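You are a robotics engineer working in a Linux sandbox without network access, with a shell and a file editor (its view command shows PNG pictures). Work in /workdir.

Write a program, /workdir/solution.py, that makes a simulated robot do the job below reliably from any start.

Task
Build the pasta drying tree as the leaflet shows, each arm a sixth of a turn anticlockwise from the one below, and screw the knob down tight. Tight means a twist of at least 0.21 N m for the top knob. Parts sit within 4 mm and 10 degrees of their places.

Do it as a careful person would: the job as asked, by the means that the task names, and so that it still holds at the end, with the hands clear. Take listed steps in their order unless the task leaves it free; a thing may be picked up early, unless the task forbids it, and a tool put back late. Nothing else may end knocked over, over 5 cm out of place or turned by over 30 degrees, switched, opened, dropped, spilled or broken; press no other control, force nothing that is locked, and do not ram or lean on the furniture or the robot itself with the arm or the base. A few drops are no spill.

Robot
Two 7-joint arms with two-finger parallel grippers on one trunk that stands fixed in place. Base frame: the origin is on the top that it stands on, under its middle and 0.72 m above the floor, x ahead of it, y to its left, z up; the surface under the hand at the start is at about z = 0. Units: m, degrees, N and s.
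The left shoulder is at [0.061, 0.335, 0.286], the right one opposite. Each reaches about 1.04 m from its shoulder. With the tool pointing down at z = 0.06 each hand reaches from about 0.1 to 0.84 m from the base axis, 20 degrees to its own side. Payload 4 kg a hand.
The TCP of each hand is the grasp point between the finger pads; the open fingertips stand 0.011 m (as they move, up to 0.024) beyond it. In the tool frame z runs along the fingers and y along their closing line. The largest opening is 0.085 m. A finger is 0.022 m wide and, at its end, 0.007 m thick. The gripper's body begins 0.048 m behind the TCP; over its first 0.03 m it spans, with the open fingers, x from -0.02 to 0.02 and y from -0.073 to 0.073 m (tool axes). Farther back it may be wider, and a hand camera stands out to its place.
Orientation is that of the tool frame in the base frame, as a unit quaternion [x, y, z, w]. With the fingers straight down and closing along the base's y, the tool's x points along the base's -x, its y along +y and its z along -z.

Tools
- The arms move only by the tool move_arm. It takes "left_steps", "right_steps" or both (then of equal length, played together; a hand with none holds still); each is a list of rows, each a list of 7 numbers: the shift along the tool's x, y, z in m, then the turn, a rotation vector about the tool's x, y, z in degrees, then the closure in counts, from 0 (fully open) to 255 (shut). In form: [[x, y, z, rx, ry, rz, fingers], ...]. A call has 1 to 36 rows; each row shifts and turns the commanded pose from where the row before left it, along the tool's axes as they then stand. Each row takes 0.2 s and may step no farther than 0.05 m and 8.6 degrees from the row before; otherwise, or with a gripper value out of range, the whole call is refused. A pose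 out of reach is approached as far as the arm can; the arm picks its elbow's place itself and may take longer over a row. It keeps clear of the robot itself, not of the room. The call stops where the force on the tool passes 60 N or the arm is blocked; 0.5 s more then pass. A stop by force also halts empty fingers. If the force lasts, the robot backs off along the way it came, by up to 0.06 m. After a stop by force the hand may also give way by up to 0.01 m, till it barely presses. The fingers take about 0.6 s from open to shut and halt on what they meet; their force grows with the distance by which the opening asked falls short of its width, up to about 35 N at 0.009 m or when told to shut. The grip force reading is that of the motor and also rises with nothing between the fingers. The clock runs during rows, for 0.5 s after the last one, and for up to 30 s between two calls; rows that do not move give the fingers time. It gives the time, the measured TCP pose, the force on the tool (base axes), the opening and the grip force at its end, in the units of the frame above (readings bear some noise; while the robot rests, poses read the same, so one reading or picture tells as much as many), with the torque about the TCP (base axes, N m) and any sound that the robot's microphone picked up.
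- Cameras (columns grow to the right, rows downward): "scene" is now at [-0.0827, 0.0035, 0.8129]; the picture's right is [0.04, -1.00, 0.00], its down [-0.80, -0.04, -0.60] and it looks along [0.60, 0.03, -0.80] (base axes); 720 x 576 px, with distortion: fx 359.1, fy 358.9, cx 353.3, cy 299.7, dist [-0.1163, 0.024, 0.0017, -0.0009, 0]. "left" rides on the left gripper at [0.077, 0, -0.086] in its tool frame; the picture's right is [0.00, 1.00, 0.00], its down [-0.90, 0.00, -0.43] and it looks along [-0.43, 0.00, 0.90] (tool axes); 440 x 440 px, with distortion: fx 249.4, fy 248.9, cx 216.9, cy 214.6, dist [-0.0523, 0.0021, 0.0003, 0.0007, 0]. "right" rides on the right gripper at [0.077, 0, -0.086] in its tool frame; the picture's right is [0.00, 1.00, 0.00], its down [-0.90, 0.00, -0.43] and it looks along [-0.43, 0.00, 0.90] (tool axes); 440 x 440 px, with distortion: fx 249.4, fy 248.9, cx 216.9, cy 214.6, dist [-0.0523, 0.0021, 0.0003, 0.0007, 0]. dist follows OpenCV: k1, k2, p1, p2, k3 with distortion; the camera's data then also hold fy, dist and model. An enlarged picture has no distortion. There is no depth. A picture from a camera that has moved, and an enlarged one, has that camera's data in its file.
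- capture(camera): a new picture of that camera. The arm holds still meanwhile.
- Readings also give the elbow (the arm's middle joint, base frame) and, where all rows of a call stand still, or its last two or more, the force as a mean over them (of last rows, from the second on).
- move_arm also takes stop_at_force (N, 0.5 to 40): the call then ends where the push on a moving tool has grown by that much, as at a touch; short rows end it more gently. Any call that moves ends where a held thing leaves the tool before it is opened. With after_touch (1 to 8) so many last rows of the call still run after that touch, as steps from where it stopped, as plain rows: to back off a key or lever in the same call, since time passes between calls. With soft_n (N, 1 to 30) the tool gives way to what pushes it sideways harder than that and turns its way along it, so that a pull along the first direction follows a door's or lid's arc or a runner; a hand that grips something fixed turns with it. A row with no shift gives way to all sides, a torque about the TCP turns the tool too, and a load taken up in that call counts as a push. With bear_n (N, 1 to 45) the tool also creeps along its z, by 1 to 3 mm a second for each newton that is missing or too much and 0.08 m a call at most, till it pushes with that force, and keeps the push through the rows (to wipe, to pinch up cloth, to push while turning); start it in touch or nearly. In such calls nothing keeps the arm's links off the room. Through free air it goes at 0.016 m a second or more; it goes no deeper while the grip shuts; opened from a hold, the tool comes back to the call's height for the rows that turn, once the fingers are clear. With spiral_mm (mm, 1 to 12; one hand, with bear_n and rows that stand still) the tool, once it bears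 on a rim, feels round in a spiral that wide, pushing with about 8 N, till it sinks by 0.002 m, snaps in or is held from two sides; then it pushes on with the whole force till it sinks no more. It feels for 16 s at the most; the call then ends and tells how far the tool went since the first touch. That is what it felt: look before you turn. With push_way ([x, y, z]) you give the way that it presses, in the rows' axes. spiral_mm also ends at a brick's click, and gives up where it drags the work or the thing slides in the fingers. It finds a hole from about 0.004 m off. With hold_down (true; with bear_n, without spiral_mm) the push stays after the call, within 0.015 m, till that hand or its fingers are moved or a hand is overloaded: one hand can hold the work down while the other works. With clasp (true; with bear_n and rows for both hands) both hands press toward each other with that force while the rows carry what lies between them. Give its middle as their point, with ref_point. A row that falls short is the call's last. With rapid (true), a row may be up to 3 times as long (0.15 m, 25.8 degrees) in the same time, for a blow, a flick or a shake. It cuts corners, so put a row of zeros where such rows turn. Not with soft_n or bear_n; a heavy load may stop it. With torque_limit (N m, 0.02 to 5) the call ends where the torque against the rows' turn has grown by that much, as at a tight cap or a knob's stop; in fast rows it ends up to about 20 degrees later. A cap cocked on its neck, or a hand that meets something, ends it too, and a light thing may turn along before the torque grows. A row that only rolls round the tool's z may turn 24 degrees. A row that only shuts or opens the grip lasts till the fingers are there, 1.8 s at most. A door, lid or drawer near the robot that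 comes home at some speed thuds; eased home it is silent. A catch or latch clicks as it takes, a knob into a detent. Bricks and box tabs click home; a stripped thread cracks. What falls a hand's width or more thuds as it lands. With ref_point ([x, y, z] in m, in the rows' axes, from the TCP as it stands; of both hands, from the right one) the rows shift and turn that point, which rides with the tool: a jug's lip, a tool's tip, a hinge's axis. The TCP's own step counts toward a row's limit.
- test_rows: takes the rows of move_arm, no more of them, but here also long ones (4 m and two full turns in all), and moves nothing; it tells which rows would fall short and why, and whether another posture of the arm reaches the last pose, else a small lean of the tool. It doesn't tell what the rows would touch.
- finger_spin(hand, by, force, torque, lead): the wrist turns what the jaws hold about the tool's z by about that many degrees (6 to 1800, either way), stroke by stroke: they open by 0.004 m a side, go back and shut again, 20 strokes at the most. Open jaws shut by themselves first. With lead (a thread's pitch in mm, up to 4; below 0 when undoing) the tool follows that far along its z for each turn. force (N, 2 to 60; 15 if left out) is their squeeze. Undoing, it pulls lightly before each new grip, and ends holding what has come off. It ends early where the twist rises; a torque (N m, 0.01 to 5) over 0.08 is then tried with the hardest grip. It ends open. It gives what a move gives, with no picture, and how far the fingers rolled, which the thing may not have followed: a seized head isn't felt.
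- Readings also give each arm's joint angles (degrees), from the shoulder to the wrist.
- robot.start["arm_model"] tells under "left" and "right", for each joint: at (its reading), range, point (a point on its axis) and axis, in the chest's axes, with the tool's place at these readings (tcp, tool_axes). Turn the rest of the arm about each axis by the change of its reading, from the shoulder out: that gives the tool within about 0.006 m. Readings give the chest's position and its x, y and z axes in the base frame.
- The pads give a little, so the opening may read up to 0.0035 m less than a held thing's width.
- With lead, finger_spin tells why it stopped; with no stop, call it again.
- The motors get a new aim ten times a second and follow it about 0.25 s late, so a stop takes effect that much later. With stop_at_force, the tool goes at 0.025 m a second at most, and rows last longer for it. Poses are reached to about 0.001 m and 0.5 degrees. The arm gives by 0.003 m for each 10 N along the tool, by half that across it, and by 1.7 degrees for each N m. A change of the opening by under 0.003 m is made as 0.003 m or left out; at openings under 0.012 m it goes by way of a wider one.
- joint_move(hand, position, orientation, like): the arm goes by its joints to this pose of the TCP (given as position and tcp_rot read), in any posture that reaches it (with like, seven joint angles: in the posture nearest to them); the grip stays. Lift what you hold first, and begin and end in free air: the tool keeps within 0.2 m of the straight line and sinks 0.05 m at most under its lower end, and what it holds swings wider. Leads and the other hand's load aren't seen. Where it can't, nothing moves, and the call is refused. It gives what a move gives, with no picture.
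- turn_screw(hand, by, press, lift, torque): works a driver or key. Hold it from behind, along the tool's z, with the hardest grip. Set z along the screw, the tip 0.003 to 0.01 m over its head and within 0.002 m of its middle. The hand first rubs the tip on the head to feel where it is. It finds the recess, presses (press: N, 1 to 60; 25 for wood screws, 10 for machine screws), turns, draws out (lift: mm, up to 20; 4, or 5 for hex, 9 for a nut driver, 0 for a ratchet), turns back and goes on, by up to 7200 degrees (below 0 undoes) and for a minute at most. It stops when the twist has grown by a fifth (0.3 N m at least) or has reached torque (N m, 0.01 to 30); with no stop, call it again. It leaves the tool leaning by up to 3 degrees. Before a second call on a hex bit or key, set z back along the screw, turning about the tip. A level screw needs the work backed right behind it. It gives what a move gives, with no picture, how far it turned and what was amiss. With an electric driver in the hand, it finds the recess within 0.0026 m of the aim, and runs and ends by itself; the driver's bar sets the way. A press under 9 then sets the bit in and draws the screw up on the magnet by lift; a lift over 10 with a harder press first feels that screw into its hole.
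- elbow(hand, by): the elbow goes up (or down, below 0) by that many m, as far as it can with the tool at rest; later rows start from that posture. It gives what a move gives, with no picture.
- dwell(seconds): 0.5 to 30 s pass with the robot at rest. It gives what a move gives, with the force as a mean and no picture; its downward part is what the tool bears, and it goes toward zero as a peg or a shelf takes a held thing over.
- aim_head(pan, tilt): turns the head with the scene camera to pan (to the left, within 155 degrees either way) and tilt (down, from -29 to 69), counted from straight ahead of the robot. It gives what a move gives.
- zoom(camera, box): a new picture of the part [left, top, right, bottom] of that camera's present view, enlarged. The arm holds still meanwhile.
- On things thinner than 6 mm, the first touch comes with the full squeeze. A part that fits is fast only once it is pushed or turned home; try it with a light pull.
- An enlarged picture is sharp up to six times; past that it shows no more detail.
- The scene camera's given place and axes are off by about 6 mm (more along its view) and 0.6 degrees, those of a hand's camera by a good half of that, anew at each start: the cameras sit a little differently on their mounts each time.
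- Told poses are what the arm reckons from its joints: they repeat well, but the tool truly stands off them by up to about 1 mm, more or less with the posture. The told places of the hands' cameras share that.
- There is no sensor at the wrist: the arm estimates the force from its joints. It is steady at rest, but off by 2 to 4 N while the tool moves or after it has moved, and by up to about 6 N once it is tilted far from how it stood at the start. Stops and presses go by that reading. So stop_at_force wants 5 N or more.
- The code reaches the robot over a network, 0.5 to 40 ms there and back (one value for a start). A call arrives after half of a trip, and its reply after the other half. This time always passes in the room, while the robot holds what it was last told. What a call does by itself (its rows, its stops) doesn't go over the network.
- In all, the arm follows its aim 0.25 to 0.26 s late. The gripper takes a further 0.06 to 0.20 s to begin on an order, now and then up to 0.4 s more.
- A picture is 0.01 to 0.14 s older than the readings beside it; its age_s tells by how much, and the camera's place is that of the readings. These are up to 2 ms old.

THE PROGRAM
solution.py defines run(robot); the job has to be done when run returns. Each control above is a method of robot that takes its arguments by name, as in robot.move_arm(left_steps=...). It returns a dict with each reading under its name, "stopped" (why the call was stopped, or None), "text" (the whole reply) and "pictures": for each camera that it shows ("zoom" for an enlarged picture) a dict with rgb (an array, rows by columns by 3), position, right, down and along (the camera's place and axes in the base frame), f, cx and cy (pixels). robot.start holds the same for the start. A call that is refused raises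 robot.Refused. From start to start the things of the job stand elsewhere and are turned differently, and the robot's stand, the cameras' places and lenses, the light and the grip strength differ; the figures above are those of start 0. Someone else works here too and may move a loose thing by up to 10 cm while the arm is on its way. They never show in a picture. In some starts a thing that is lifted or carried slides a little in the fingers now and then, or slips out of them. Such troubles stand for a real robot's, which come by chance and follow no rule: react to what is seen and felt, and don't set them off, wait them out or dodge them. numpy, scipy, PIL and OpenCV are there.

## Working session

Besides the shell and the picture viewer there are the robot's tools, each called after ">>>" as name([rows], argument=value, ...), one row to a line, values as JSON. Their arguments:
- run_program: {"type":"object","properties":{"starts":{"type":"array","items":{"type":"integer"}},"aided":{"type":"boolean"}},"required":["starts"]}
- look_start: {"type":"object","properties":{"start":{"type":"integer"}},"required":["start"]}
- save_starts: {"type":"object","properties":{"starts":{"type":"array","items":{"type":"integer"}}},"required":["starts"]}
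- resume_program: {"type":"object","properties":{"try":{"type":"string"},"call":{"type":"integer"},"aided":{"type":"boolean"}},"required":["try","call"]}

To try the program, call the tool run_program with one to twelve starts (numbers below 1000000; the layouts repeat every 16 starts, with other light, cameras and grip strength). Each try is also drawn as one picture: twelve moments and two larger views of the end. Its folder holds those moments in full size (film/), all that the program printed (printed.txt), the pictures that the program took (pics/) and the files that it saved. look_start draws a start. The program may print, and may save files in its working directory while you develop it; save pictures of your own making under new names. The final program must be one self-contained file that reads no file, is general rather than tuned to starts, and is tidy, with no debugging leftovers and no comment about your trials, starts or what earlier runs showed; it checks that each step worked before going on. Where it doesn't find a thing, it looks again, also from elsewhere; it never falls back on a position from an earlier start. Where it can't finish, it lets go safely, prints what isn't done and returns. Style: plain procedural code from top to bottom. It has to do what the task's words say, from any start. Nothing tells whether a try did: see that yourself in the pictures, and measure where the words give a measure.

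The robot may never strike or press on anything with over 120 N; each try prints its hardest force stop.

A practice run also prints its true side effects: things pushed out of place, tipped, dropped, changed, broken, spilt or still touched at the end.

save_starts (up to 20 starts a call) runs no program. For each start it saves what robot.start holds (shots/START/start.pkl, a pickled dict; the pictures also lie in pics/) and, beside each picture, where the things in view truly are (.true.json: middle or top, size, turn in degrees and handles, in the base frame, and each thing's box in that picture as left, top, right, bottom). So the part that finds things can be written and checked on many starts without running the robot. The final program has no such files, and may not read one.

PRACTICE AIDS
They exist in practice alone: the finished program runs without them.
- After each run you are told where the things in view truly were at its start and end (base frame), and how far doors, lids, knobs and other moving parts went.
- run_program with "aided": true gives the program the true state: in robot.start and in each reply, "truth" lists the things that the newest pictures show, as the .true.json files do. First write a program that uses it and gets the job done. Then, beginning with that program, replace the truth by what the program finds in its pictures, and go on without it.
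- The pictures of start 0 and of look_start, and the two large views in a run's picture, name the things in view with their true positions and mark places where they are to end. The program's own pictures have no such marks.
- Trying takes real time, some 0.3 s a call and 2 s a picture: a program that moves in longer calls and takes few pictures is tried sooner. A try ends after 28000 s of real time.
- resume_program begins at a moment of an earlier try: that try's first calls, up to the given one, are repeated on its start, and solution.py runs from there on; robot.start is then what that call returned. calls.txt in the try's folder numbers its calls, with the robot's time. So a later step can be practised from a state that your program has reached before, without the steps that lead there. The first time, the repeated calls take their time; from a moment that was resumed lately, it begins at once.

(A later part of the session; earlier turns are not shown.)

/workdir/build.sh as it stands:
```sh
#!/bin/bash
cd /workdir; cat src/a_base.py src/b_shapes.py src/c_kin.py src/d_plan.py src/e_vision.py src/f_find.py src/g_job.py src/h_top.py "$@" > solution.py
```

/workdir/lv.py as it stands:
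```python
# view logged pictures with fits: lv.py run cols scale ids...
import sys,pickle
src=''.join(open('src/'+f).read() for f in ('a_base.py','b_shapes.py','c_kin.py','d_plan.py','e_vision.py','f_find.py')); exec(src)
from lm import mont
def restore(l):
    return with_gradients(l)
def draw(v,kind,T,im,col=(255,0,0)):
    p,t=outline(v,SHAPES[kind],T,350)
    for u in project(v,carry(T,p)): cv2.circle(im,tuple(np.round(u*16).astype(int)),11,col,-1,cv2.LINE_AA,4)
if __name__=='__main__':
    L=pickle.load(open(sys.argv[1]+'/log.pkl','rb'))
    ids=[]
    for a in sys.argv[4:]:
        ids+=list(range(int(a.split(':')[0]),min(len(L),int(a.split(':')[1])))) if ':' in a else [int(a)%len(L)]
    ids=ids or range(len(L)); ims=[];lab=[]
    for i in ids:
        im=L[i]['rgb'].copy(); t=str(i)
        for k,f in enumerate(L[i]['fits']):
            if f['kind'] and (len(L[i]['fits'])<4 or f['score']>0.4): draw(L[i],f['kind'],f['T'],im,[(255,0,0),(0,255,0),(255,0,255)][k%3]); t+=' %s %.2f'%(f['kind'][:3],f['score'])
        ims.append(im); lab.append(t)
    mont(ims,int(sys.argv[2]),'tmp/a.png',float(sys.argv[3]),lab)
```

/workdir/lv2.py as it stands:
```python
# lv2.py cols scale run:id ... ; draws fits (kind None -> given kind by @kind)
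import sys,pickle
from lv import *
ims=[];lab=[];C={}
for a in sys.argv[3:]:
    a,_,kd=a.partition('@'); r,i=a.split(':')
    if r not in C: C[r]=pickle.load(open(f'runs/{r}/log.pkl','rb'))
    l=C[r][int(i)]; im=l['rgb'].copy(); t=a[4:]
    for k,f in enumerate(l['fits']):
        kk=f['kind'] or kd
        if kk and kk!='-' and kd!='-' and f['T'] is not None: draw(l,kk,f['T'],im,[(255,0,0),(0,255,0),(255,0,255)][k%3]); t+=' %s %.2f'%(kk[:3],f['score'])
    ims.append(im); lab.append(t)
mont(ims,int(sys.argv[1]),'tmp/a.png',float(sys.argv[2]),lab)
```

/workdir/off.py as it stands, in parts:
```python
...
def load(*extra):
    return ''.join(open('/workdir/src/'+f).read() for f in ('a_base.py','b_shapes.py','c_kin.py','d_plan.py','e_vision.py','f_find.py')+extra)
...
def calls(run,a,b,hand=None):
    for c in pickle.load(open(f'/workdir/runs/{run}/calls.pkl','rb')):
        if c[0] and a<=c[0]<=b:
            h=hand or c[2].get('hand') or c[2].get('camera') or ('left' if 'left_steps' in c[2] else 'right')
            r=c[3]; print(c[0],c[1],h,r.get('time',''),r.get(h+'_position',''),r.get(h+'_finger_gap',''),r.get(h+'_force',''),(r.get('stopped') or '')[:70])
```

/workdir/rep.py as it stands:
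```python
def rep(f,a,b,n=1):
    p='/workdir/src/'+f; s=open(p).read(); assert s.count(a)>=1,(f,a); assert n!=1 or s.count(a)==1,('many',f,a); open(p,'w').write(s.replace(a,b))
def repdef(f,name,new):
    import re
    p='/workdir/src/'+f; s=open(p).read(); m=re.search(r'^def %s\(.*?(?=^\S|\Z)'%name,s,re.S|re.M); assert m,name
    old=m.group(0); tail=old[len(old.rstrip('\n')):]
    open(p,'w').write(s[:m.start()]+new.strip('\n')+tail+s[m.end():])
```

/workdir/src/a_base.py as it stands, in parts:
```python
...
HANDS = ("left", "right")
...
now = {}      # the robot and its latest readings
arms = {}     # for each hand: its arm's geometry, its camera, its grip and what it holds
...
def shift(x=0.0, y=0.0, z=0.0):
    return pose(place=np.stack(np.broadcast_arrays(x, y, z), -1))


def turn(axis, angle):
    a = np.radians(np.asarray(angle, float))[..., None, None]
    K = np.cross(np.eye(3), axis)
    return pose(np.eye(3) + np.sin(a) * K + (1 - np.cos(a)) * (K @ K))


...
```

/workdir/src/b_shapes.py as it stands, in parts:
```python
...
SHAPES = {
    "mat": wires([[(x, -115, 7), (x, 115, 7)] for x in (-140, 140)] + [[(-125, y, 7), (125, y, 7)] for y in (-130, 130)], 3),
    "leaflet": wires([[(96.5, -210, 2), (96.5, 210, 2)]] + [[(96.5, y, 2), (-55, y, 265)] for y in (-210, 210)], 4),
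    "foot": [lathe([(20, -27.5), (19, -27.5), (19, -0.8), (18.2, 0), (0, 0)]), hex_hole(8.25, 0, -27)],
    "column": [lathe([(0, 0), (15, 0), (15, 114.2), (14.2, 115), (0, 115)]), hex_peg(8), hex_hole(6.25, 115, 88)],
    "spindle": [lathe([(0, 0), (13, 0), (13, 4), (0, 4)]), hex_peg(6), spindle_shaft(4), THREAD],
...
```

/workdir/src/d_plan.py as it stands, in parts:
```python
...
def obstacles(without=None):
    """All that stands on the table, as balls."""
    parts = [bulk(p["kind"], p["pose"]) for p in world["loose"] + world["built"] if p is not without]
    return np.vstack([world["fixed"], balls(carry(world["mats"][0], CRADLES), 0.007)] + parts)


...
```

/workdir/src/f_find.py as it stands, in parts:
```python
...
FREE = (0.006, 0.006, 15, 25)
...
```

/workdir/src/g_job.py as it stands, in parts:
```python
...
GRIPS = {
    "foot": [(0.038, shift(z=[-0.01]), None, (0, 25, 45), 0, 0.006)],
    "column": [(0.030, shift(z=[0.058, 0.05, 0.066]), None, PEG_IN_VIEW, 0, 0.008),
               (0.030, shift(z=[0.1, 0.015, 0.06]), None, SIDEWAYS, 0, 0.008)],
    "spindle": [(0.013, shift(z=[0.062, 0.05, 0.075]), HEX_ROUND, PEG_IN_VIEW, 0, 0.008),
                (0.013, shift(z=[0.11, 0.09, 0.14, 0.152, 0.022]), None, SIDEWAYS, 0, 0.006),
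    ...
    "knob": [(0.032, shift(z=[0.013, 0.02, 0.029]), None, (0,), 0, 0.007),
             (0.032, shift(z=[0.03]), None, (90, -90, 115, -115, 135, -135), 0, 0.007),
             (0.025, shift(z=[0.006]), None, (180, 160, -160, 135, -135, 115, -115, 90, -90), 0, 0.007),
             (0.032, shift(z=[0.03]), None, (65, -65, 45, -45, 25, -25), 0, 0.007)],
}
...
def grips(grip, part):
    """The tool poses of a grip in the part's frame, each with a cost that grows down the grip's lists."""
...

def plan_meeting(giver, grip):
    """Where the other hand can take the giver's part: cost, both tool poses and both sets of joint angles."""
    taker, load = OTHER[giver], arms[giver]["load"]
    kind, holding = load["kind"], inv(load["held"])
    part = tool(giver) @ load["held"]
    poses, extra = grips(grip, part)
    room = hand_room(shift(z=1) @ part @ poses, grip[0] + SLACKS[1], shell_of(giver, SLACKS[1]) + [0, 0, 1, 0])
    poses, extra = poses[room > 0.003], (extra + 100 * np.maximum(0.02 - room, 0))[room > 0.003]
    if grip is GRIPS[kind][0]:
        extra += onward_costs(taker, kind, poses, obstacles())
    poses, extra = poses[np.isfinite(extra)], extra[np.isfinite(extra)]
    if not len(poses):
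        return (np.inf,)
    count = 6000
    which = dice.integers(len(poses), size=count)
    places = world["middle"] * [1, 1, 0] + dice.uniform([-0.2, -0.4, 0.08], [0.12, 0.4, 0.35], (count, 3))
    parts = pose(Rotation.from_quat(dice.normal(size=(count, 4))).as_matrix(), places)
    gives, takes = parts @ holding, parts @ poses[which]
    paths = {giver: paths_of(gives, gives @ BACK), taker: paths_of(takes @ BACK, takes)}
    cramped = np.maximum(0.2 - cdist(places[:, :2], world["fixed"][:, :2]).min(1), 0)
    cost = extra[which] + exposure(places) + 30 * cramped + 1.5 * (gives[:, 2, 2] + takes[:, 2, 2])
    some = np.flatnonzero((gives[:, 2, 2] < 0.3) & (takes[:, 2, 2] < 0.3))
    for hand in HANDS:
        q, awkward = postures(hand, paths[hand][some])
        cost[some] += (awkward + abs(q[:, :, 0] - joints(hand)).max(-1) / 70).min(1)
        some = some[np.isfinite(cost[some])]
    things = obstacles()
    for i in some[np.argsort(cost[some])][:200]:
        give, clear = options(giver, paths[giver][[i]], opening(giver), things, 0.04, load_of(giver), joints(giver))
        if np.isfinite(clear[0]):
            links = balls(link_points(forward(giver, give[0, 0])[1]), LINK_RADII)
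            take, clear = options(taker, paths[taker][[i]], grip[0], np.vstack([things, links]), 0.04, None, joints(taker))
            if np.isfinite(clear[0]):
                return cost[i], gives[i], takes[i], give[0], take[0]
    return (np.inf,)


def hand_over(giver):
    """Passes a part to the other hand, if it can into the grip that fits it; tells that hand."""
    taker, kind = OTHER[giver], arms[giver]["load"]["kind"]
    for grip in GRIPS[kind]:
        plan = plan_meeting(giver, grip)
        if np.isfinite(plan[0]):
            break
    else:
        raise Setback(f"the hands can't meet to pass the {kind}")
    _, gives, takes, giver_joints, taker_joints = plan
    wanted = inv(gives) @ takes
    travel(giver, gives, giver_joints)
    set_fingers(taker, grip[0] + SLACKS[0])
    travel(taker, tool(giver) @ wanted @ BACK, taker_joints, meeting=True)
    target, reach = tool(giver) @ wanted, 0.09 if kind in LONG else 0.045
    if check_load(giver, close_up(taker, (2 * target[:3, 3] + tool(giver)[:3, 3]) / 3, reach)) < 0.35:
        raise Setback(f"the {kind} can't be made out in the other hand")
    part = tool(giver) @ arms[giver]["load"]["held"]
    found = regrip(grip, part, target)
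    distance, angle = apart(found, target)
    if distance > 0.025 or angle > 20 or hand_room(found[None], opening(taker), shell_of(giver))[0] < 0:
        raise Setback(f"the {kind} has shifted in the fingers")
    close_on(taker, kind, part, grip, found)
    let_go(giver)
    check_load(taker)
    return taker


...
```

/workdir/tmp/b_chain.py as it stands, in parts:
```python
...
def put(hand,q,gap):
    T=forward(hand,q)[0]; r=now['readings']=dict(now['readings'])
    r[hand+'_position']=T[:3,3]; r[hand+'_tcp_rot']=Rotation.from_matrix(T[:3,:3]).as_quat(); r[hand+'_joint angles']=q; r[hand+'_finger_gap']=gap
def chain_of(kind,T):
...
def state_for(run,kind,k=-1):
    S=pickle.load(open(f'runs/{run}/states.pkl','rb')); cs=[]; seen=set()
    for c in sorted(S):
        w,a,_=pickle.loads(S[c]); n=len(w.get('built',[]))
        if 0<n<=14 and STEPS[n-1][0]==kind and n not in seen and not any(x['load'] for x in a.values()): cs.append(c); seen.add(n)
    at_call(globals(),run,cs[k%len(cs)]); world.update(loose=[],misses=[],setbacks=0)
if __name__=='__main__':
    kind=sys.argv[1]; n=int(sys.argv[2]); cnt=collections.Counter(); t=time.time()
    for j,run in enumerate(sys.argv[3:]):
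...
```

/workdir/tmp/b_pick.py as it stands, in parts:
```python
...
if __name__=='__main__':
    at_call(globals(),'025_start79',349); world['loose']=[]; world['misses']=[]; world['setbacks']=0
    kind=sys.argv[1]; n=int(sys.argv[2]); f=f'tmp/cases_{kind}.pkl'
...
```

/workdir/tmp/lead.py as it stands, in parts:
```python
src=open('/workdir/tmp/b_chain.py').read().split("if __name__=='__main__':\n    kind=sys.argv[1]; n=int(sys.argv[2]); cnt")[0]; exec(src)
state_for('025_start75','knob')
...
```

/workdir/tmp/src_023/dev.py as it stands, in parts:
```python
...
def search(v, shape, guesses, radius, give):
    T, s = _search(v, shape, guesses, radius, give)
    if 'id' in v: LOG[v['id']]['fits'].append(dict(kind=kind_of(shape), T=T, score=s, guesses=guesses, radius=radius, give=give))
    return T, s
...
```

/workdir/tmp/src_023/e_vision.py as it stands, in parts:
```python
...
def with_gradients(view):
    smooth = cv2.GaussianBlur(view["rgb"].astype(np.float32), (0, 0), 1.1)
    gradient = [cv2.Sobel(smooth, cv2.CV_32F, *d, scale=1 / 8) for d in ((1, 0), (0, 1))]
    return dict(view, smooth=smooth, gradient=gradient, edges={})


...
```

```bash
cd /workdir && cat > tmp/meet2.py <<'E'
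src=open('/workdir/tmp/b_chain.py').read().split("if __name__=='__main__':\n    kind=sys.argv[1]; n=int(sys.argv[2]); cnt")[0]; exec(src)
import inspect,re
g=open('src/g_job.py').read(); f=g[g.index('def plan_meeting'):g.index('def hand_over')]
f=f.replace('    if not len(poses):\n','    now["dbg"]=[len(poses)]\n    if not len(poses):\n').replace('    things = obstacles()\n','    things = obstacles(); now["dbg"].append(len(some))\n')
exec(f)
for run in sys.argv[1:]:
    state_for('025_start'+run,'knob')
    for giver in HANDS:
        out=[]
        for w,z,t in [(.032,.03,90),(.032,.03,-90),(.032,.03,115),(.032,.03,-135),(.025,.006,90),(.025,.006,-115),(.025,.006,135),(.025,.006,180)]:
            T=grips((w,shift(z=[z]),(0,),(t,),0,.007),np.eye(4))[0][0]
            arms[giver]['load']=dict(kind='knob',held=inv(T),gap=w); r=now['readings']=dict(now['readings']); r[giver+'_finger_gap']=w
            p=plan_meeting(giver,GRIPS['knob'][0]); out.append('%d:%s %.0f'%(t,now['dbg'],p[0])); arms[giver]['load']=None
        print(run,giver,' | '.join(out))
E
python3 tmp/meet2.py 77 78 72 67
```

```text
77 left 90:[0] inf | -90:[0] inf | 115:[0] inf | -135:[0] inf | 90:[0] inf | -115:[0] inf | 135:[0] inf | 180:[0] inf
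77 right 90:[6, 658] 5 | -90:[6, 663] 6 | 115:[6, 497] 8 | -135:[10, 393] inf | 90:[28, 633] 6 | -115:[32, 509] 8 | 135:[36, 395] 12 | 180:[36, 286] inf
78 left 90:[0] inf | -90:[0] inf | 115:[0] inf | -135:[0] inf | 90:[0] inf | -115:[0] inf | 135:[0] inf | 180:[0] inf
78 right 90:[10, 531] 7 | -90:[10, 503] 8 | 115:[12, 344] 8 | -135:[12, 298] 8 | 90:[28, 428] 9 | -115:[32, 337] 9 | 135:[36, 262] 9 | 180:[40, 236] 14
72 left 90:[0] inf | -90:[0] inf | 115:[0] inf | -135:[0] inf | 90:[0] inf | -115:[0] inf | 135:[0] inf | 180:[0] inf
72 right 90:[6, 586] 4 | -90:[6, 550] 5 | 115:[6, 426] 6 | -135:[10, 310] 8 | 90:[28, 534] 7 | -115:[32, 403] 9 | 135:[36, 306] 8 | 180:[38, 247] 12
67 left 90:[0] inf | -90:[0] inf | 115:[0] inf | -135:[0] inf | 90:[0] inf | -115:[0] inf | 135:[0] inf | 180:[0] inf
67 right 90:[10, 490] 12 | -90:[10, 532] 12 | 115:[6, 364] 9 | -135:[12, 267] 17 | 90:[28, 455] 11 | -115:[32, 363] 15 | 135:[36, 277] 14 | 180:[36, 243] 21
```

```bash
cd /workdir && python3 - <<'E'
from rep import *
rep('g_job.py','(90, -90, 115, -115, 135, -135), 0, 0.007)','(90, -90, 110, -110), 0, 0.007)')
rep('g_job.py','(180, 160, -160, 135, -135, 115, -115, 90, -90), 0, 0.007)','(90, -90, 115, -115, 135, -135, 160, -160, 180), 0, 0.007)')
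rep('g_job.py','(65, -65, 45, -45, 25, -25), 0, 0.007)','(65, -65, 45, -45, 25, -25, 135, -135), 0, 0.007)')
E
(timeout 570 python3 tmp/b_chain.py knob 15 025_start{75,77,67,78,65,72} > tmp/o1.txt 2>&1) & (cd /workdir; timeout 570 python3 tmp/b_drop.py knob 15 025_start{75,77,67,78,65,72} > tmp/o2.txt 2>&1); wait; cd /workdir; cat tmp/o1.txt tmp/o2.txt
```

```text
Counter({'0': 66, '3>2>0': 10, '1>2>0': 5, '1>0': 3, '3>1>2>0': 3, '3>1>0': 2, '3>2>1>0': 1}) 177.63909268379211
75 1 NOPICK ends [[0.52, 0.02, 0.04]] foot [ 0.49 -0.02] lean 82
77 4 1>2>1>2>0>TOOMANY ends [[0.2, 0.74, 0.02]] foot [0.27 0.27] lean 82
77 5 1>2>1>2>0>TOOMANY ends [[0.11, -0.08, 0.02]] foot [0.27 0.27] lean 82
77 6 1>2>1>2>0>TOOMANY ends [[0.26, 0.61, 0.02]] foot [0.27 0.27] lean 82
77 11 2>1>2>1>2>TOOMANY ends [[0.4, -0.09, 0.02]] foot [0.27 0.27] lean 147
67 5 NOPICK ends [[0.63, 0.05, 0.04]] foot [0.59 0.07] lean 82
65 2 NOPICK ends [[0.36, 0.01, 0.02]] foot [0.45 0.07] lean 82
65 4 NOPICK ends [[0.42, 0.1, 0.04]] foot [0.45 0.07] lean 82
knob Counter({'1>0': 22, '2>0': 18, '2>1>0': 8, '3>2>0': 6, '3>1>0': 5, '0': 5, 'NOPICK': 4, 'L2>0': 4, '1>2>0': 4, '3>2>1>0': 3, '1>2>1>2>0>TOOMANY': 3, 'L3>2>0': 2, 'L3>1>0': 1, 'L1>0': 1, '2>1>2>1>2>TOOMANY': 1, 'L3>0': 1, '3>1>2>0': 1, 'L3>1>2>0': 1}) 251.81675577163696
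```

```bash
cd /workdir && sed -n '/^\[3[01][0-9] /,/^\[380 /p' runs/025_start72/trace.txt | cut -c1-150 | head -40; python3 - <<'E'
from off import *
calls('025_start72',318,343)
E
```

```text
[300 468] lower left rest 0.3 gap 0.0248 F [1.0, 0.4, 2.4] 
[303 471] look_on_tree #80 ring 0.79 [0.6 0.2 1.5] lean 5.0 head -1.3
[303 471] add_next_part === 12 ring cpu 57
[307 477] identify #81 0.76 arm [ 491.9 -364.6   15.2] lean 60.9 head -10.0
[310 481] close_on right arm grip 1 gap 0.0099 toolz [ 0.2  -0.04 -0.98] F [-0.1, -0.6, 1.9]
[325 521] check_load #82 right 0.43 [124.2  15.8  -4.1] lean 119.8 head -168.8
[328 525] close_on left arm grip 0 gap 0.0307 toolz [ 0.15 -0.94 -0.29] F [0.0, 1.2, -0.6]
[331 527] check_load #83 left 0.38 [  4.9   0.3 -23.5] lean 29.5 head 160.7
[331 527] hand_over done
[341 555] check_load #84 left 0.79 [ 13.7  -6.5 -11.9] lean 62.7 head -179.0
[341 555] !! hand_over the arm has shifted in the fingers
[342 556] survey done
[348 572] check_load #85 left 0.53 [ 10.1  -6.1 -11.6] lean 65.3 head -166.2
[353 578] !! close_on the fingers did not close on the arm
[354 579] survey done
[359 594] check_load #86 left 0.37 [ -3.2  -9.9 -13.9] lean 92.8 head -105.1
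[359 594] !! hand_over the arm has shifted in the fingers
[360 596] survey done
[360 596] !! hand_over the hands can't meet to pass the arm
[361 601] survey done
[372 624] put_down done
[376 634] hover left [0.53 0.59 0.  ]
[378 634] identify #88 0.73 arm [536.5 597.5   7. ] lean 0.0 head 160.1
[378 634] survey done
[382 647] identify #89 0.79 arm [537.2 592.7   7. ] lean 0.0 head 160.1
[385 651] close_on left arm grip 0 gap 0.0273 toolz [ 0.78 -0.14 -0.62] F [0.6, 0.3, 1.0]
[387 652] check_load #90 left 0.74 [11.5  2.1 18.8] lean 128.5 head -170.2
[391 660] check_load #91 left 0.80 [11.8  2.2 18.6] lean 128.5 head -169.4
[391 660] sight_seat #91 arm tip 0.64 moved [-0.6  2.4  0. ] lean 0.0 head 0.0 aim 0.1
[396 666] lower left rest -1.0 gap 0.0273 F [-0.3, -0.2, 0.4] 
[399 668] look_on_tree #92 arm 0.79 [0.1 0.4 0.5] lean 4.2 head -0.6
[399 668] add_next_part === 13 arm cpu 84
[404 676] identify #93 0.88 knob [360.7 529.4   8. ] lean 0.0 head -22.1
[408 682] close_on left knob grip 0 gap 0.0316 toolz [-0.  0. -1.] F [-0.3, -0.1, 0.4]
[410 683] check_load #94 left 0.88 [ 0.1 -0.2 31.4] lean 180.0 head -68.8
[416 699] check_load #95 left 0.88 [ 0.7 -0.4 31.2] lean 179.6 head -63.4
[416 699] sight_seat #95 knob tip 0.52 moved [ 2.1 -1.   0. ] lean 0.0 head -0.0 aim 0.0
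[419 702] lower left rest 4.5 gap 0.0316 F [0.1, -0.7, -0.9] stopped in row 2 (left hand): the force on the tool changed 
[419 702] add_next_part === 14 knob cpu 86
[420 766] spin_knob 1080 0.25 ['fingers rolled: 890.0', 'strokes: 6']
318 joint_move right 499.5 [0.4912, -0.0885, 0.4444] 0.0099 [0.2, 1.8, 6.3] 
319 joint_move right 502.4 [0.5225, 0.192, 0.4713] 0.0099 [-1.1, 0.9, 5.2] 
320 joint_move right 505.1 [0.5182, 0.35, 0.3335] 0.0099 [-1.8, 0.6, 3.1] 
321 move_arm left 506.1 [0.3373, 0.5653, 0.2598] 0.044 [0.7, -0.1, -0.4] 
322 joint_move left 513.1 [0.3743, 0.4341, 0.2124] 0.044 [-1.0, 0.2, -0.1] 
323 joint_move left 517.0 [0.4031, 0.3871, 0.2322] 0.044 [-0.5, -0.6, -0.8] 
324 joint_move left 521.0 [0.4369, 0.3688, 0.2776] 0.044 [-0.7, 0.3, -1.2] 
325 zoom left     
326 move_arm left 522.4 [0.4556, 0.3142, 0.2611] 0.044 [-1.0, -0.4, -1.1] 
327 move_arm left 523.9 [0.4594, 0.2902, 0.2534] 0.044 [0.2, 0.5, -0.8] 
328 move_arm left 525.0 [0.4593, 0.2912, 0.2536] 0.0307 [0.0, 1.2, -0.6] 
329 move_arm right 526.0 [0.5182, 0.3499, 0.3336] 0.0257 [-2.4, 0.9, 3.6] 
330 move_arm right 527.3 [0.5316, 0.291, 0.3689] 0.0257 [-0.5, 2.7, 1.4] 
331 zoom left     
332 joint_move right 534.7 [0.7114, 0.2147, 0.5046] 0.0257 [-0.5, 2.2, 6.7] 
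333 joint_move right 537.2 [0.8303, -0.0478, 0.4936] 0.0257 [0.1, -0.2, 8.1] 
334 joint_move right 539.7 [0.7101, -0.3059, 0.3557] 0.0257 [0.4, 0.3, 4.4] 
335 joint_move right 542.1 [0.42, -0.3341, 0.26] 0.0257 [1.4, -0.5, 2.3] 
336 joint_move left 544.3 [0.2758, 0.3195, 0.196] 0.0307 [0.6, 0.0, -0.7] 
337 move_arm right 545.1 [0.4204, -0.3341, 0.2599] 0.0257 [1.5, -0.5, 2.2] 
338 joint_move right 547.5 [0.4028, -0.2605, 0.2662] 0.0257 [0.8, -1.5, 0.9] 
339 joint_move right 551.4 [0.4743, -0.0432, 0.286] 0.0257 [-0.1, -1.0, 3.2] 
340 joint_move right 555.4 [0.3057, 0.286, 0.3281] 0.0257 [0.7, 0.4, 5.4] 
341 zoom right     
342 move_arm left 556.3 [0.2761, 0.3194, 0.1961] 0.0307 [0.6, 0.1, -0.8] 
343 joint_move left 563.0 [0.3379, 0.3505, 0.1962] 0.0307 [-1.3, 1.6, -2.3] 
```

```bash
cd /workdir && python3 lv2.py 3 0.9 025_start72:81 025_start72:82 025_start72:83 025_start72:84 025_start72:85 025_start72:86
```

```text
(no output)
```

View /workdir/tmp/a.png

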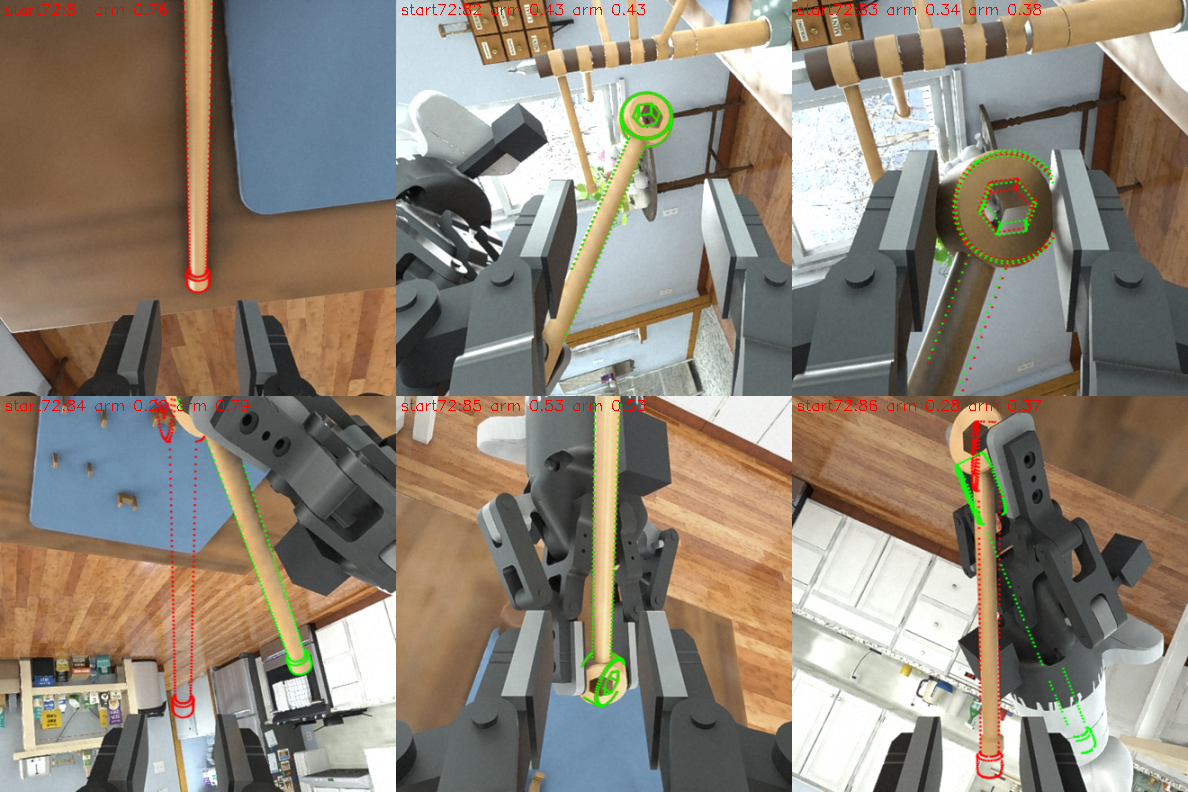

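```bash
cd /workdir && cat > tmp/roll.py <<'E'
import sys,time; sys.path.insert(0,'/workdir')
from off import *
exec(load('g_job.py','h_top.py'))
np.set_printoptions(precision=1,suppress=True,linewidth=200)
for run in sys.argv[1:]:
    L=pickle.load(open(f'runs/{run}/log.pkl','rb'))
    for i,l in enumerate(L):
        f=[f for f in l['fits'] if f['kind']=='arm' and f.get('radius')==0.005]
        if not f: continue
        best=max([g for g in l['fits'] if g['kind']=='arm' and g.get('give')==FREE],key=lambda g:g['score'])
        if best['score']>.7: continue
        v=with_gradients(l); E=f[0]['guesses'][0]; t=time.time()
        T,s=search(v,SHAPES['arm'],best['T']@turn(X,np.arange(-75,91,15)),0.006,FREE)
        d=Rotation.from_matrix((inv(best['T'])@T)[:3,:3]).as_rotvec(degrees=True)
        print(run,i,'first %.2f best %.2f rolled %.2f'%(f[0]['score'],best['score'],s),d,(T-best['T'])[:3,3]*1e3,'%.1fs'%(time.time()-t))
E
python3 tmp/roll.py 025_start{72,79,78,77,67,73,65,75}
```

```text
025_start72 82 first 0.43 best 0.43 rolled 0.73 [-30.5   4.2   0.2] [-2.6  2.9  1.4] 0.3s
025_start72 83 first 0.34 best 0.38 rolled 0.36 [ 2.5 -0.6  1.1] [-0.8  0.9  0.3] 0.1s
025_start72 85 first 0.53 best 0.53 rolled 0.84 [-52.7   1.7  -1. ] [-0.8 -1.4  1.9] 0.2s
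025_start72 86 first 0.28 best 0.37 rolled 0.37 [-0.7 -0.   0.7] [ 1.7  0.5 -2. ] 0.2s
025_start79 57 first 0.67 best 0.67 rolled 0.68 [-0.  0.  0.] [-0.  0. -0.] 0.3s
025_start79 58 first 0.67 best 0.67 rolled 0.67 [ 0. -0.  0.] [ 0. -0.  0.] 0.2s
025_start79 67 first 0.65 best 0.65 rolled 0.64 [-0.  0.  0.] [ 0.  0. -0.] 0.2s
025_start78 75 first 0.70 best 0.70 rolled 0.70 [ 0.2  0.3 -0. ] [ 0.  0. -0.] 0.5s
025_start78 97 first 0.67 best 0.67 rolled 0.67 [ 0.1  0.  -0. ] [ 0.1 -0.1  0. ] 0.2s
025_start78 98 first 0.70 best 0.70 rolled 0.70 [0. 0. 0.] [ 0.  0. -0.] 0.1s
025_start78 99 first 0.68 best 0.68 rolled 0.68 [-0.   0.  -0.1] [ 0.  0. -0.] 0.1s
025_start78 107 first 0.69 best 0.69 rolled 0.69 [-0.   0.   0.1] [-0.  0. -0.] 0.2s
025_start78 108 first 0.69 best 0.69 rolled 0.69 [0. 0. 0.] [-0. -0.  0.] 0.1s
025_start77 62 first 0.65 best 0.65 rolled 0.75 [-1.9  1.1  0.6] [-0.1 -0.2 -0.1] 0.1s
025_start67 74 first 0.59 best 0.59 rolled 0.75 [ 0.  -0.1 -1.5] [ 0.  0. -0.] 0.2s
025_start65 86 first 0.63 best 0.63 rolled 0.68 [ 0.1  0.1 -0.7] [0.  0.5 0.1] 0.2s
```

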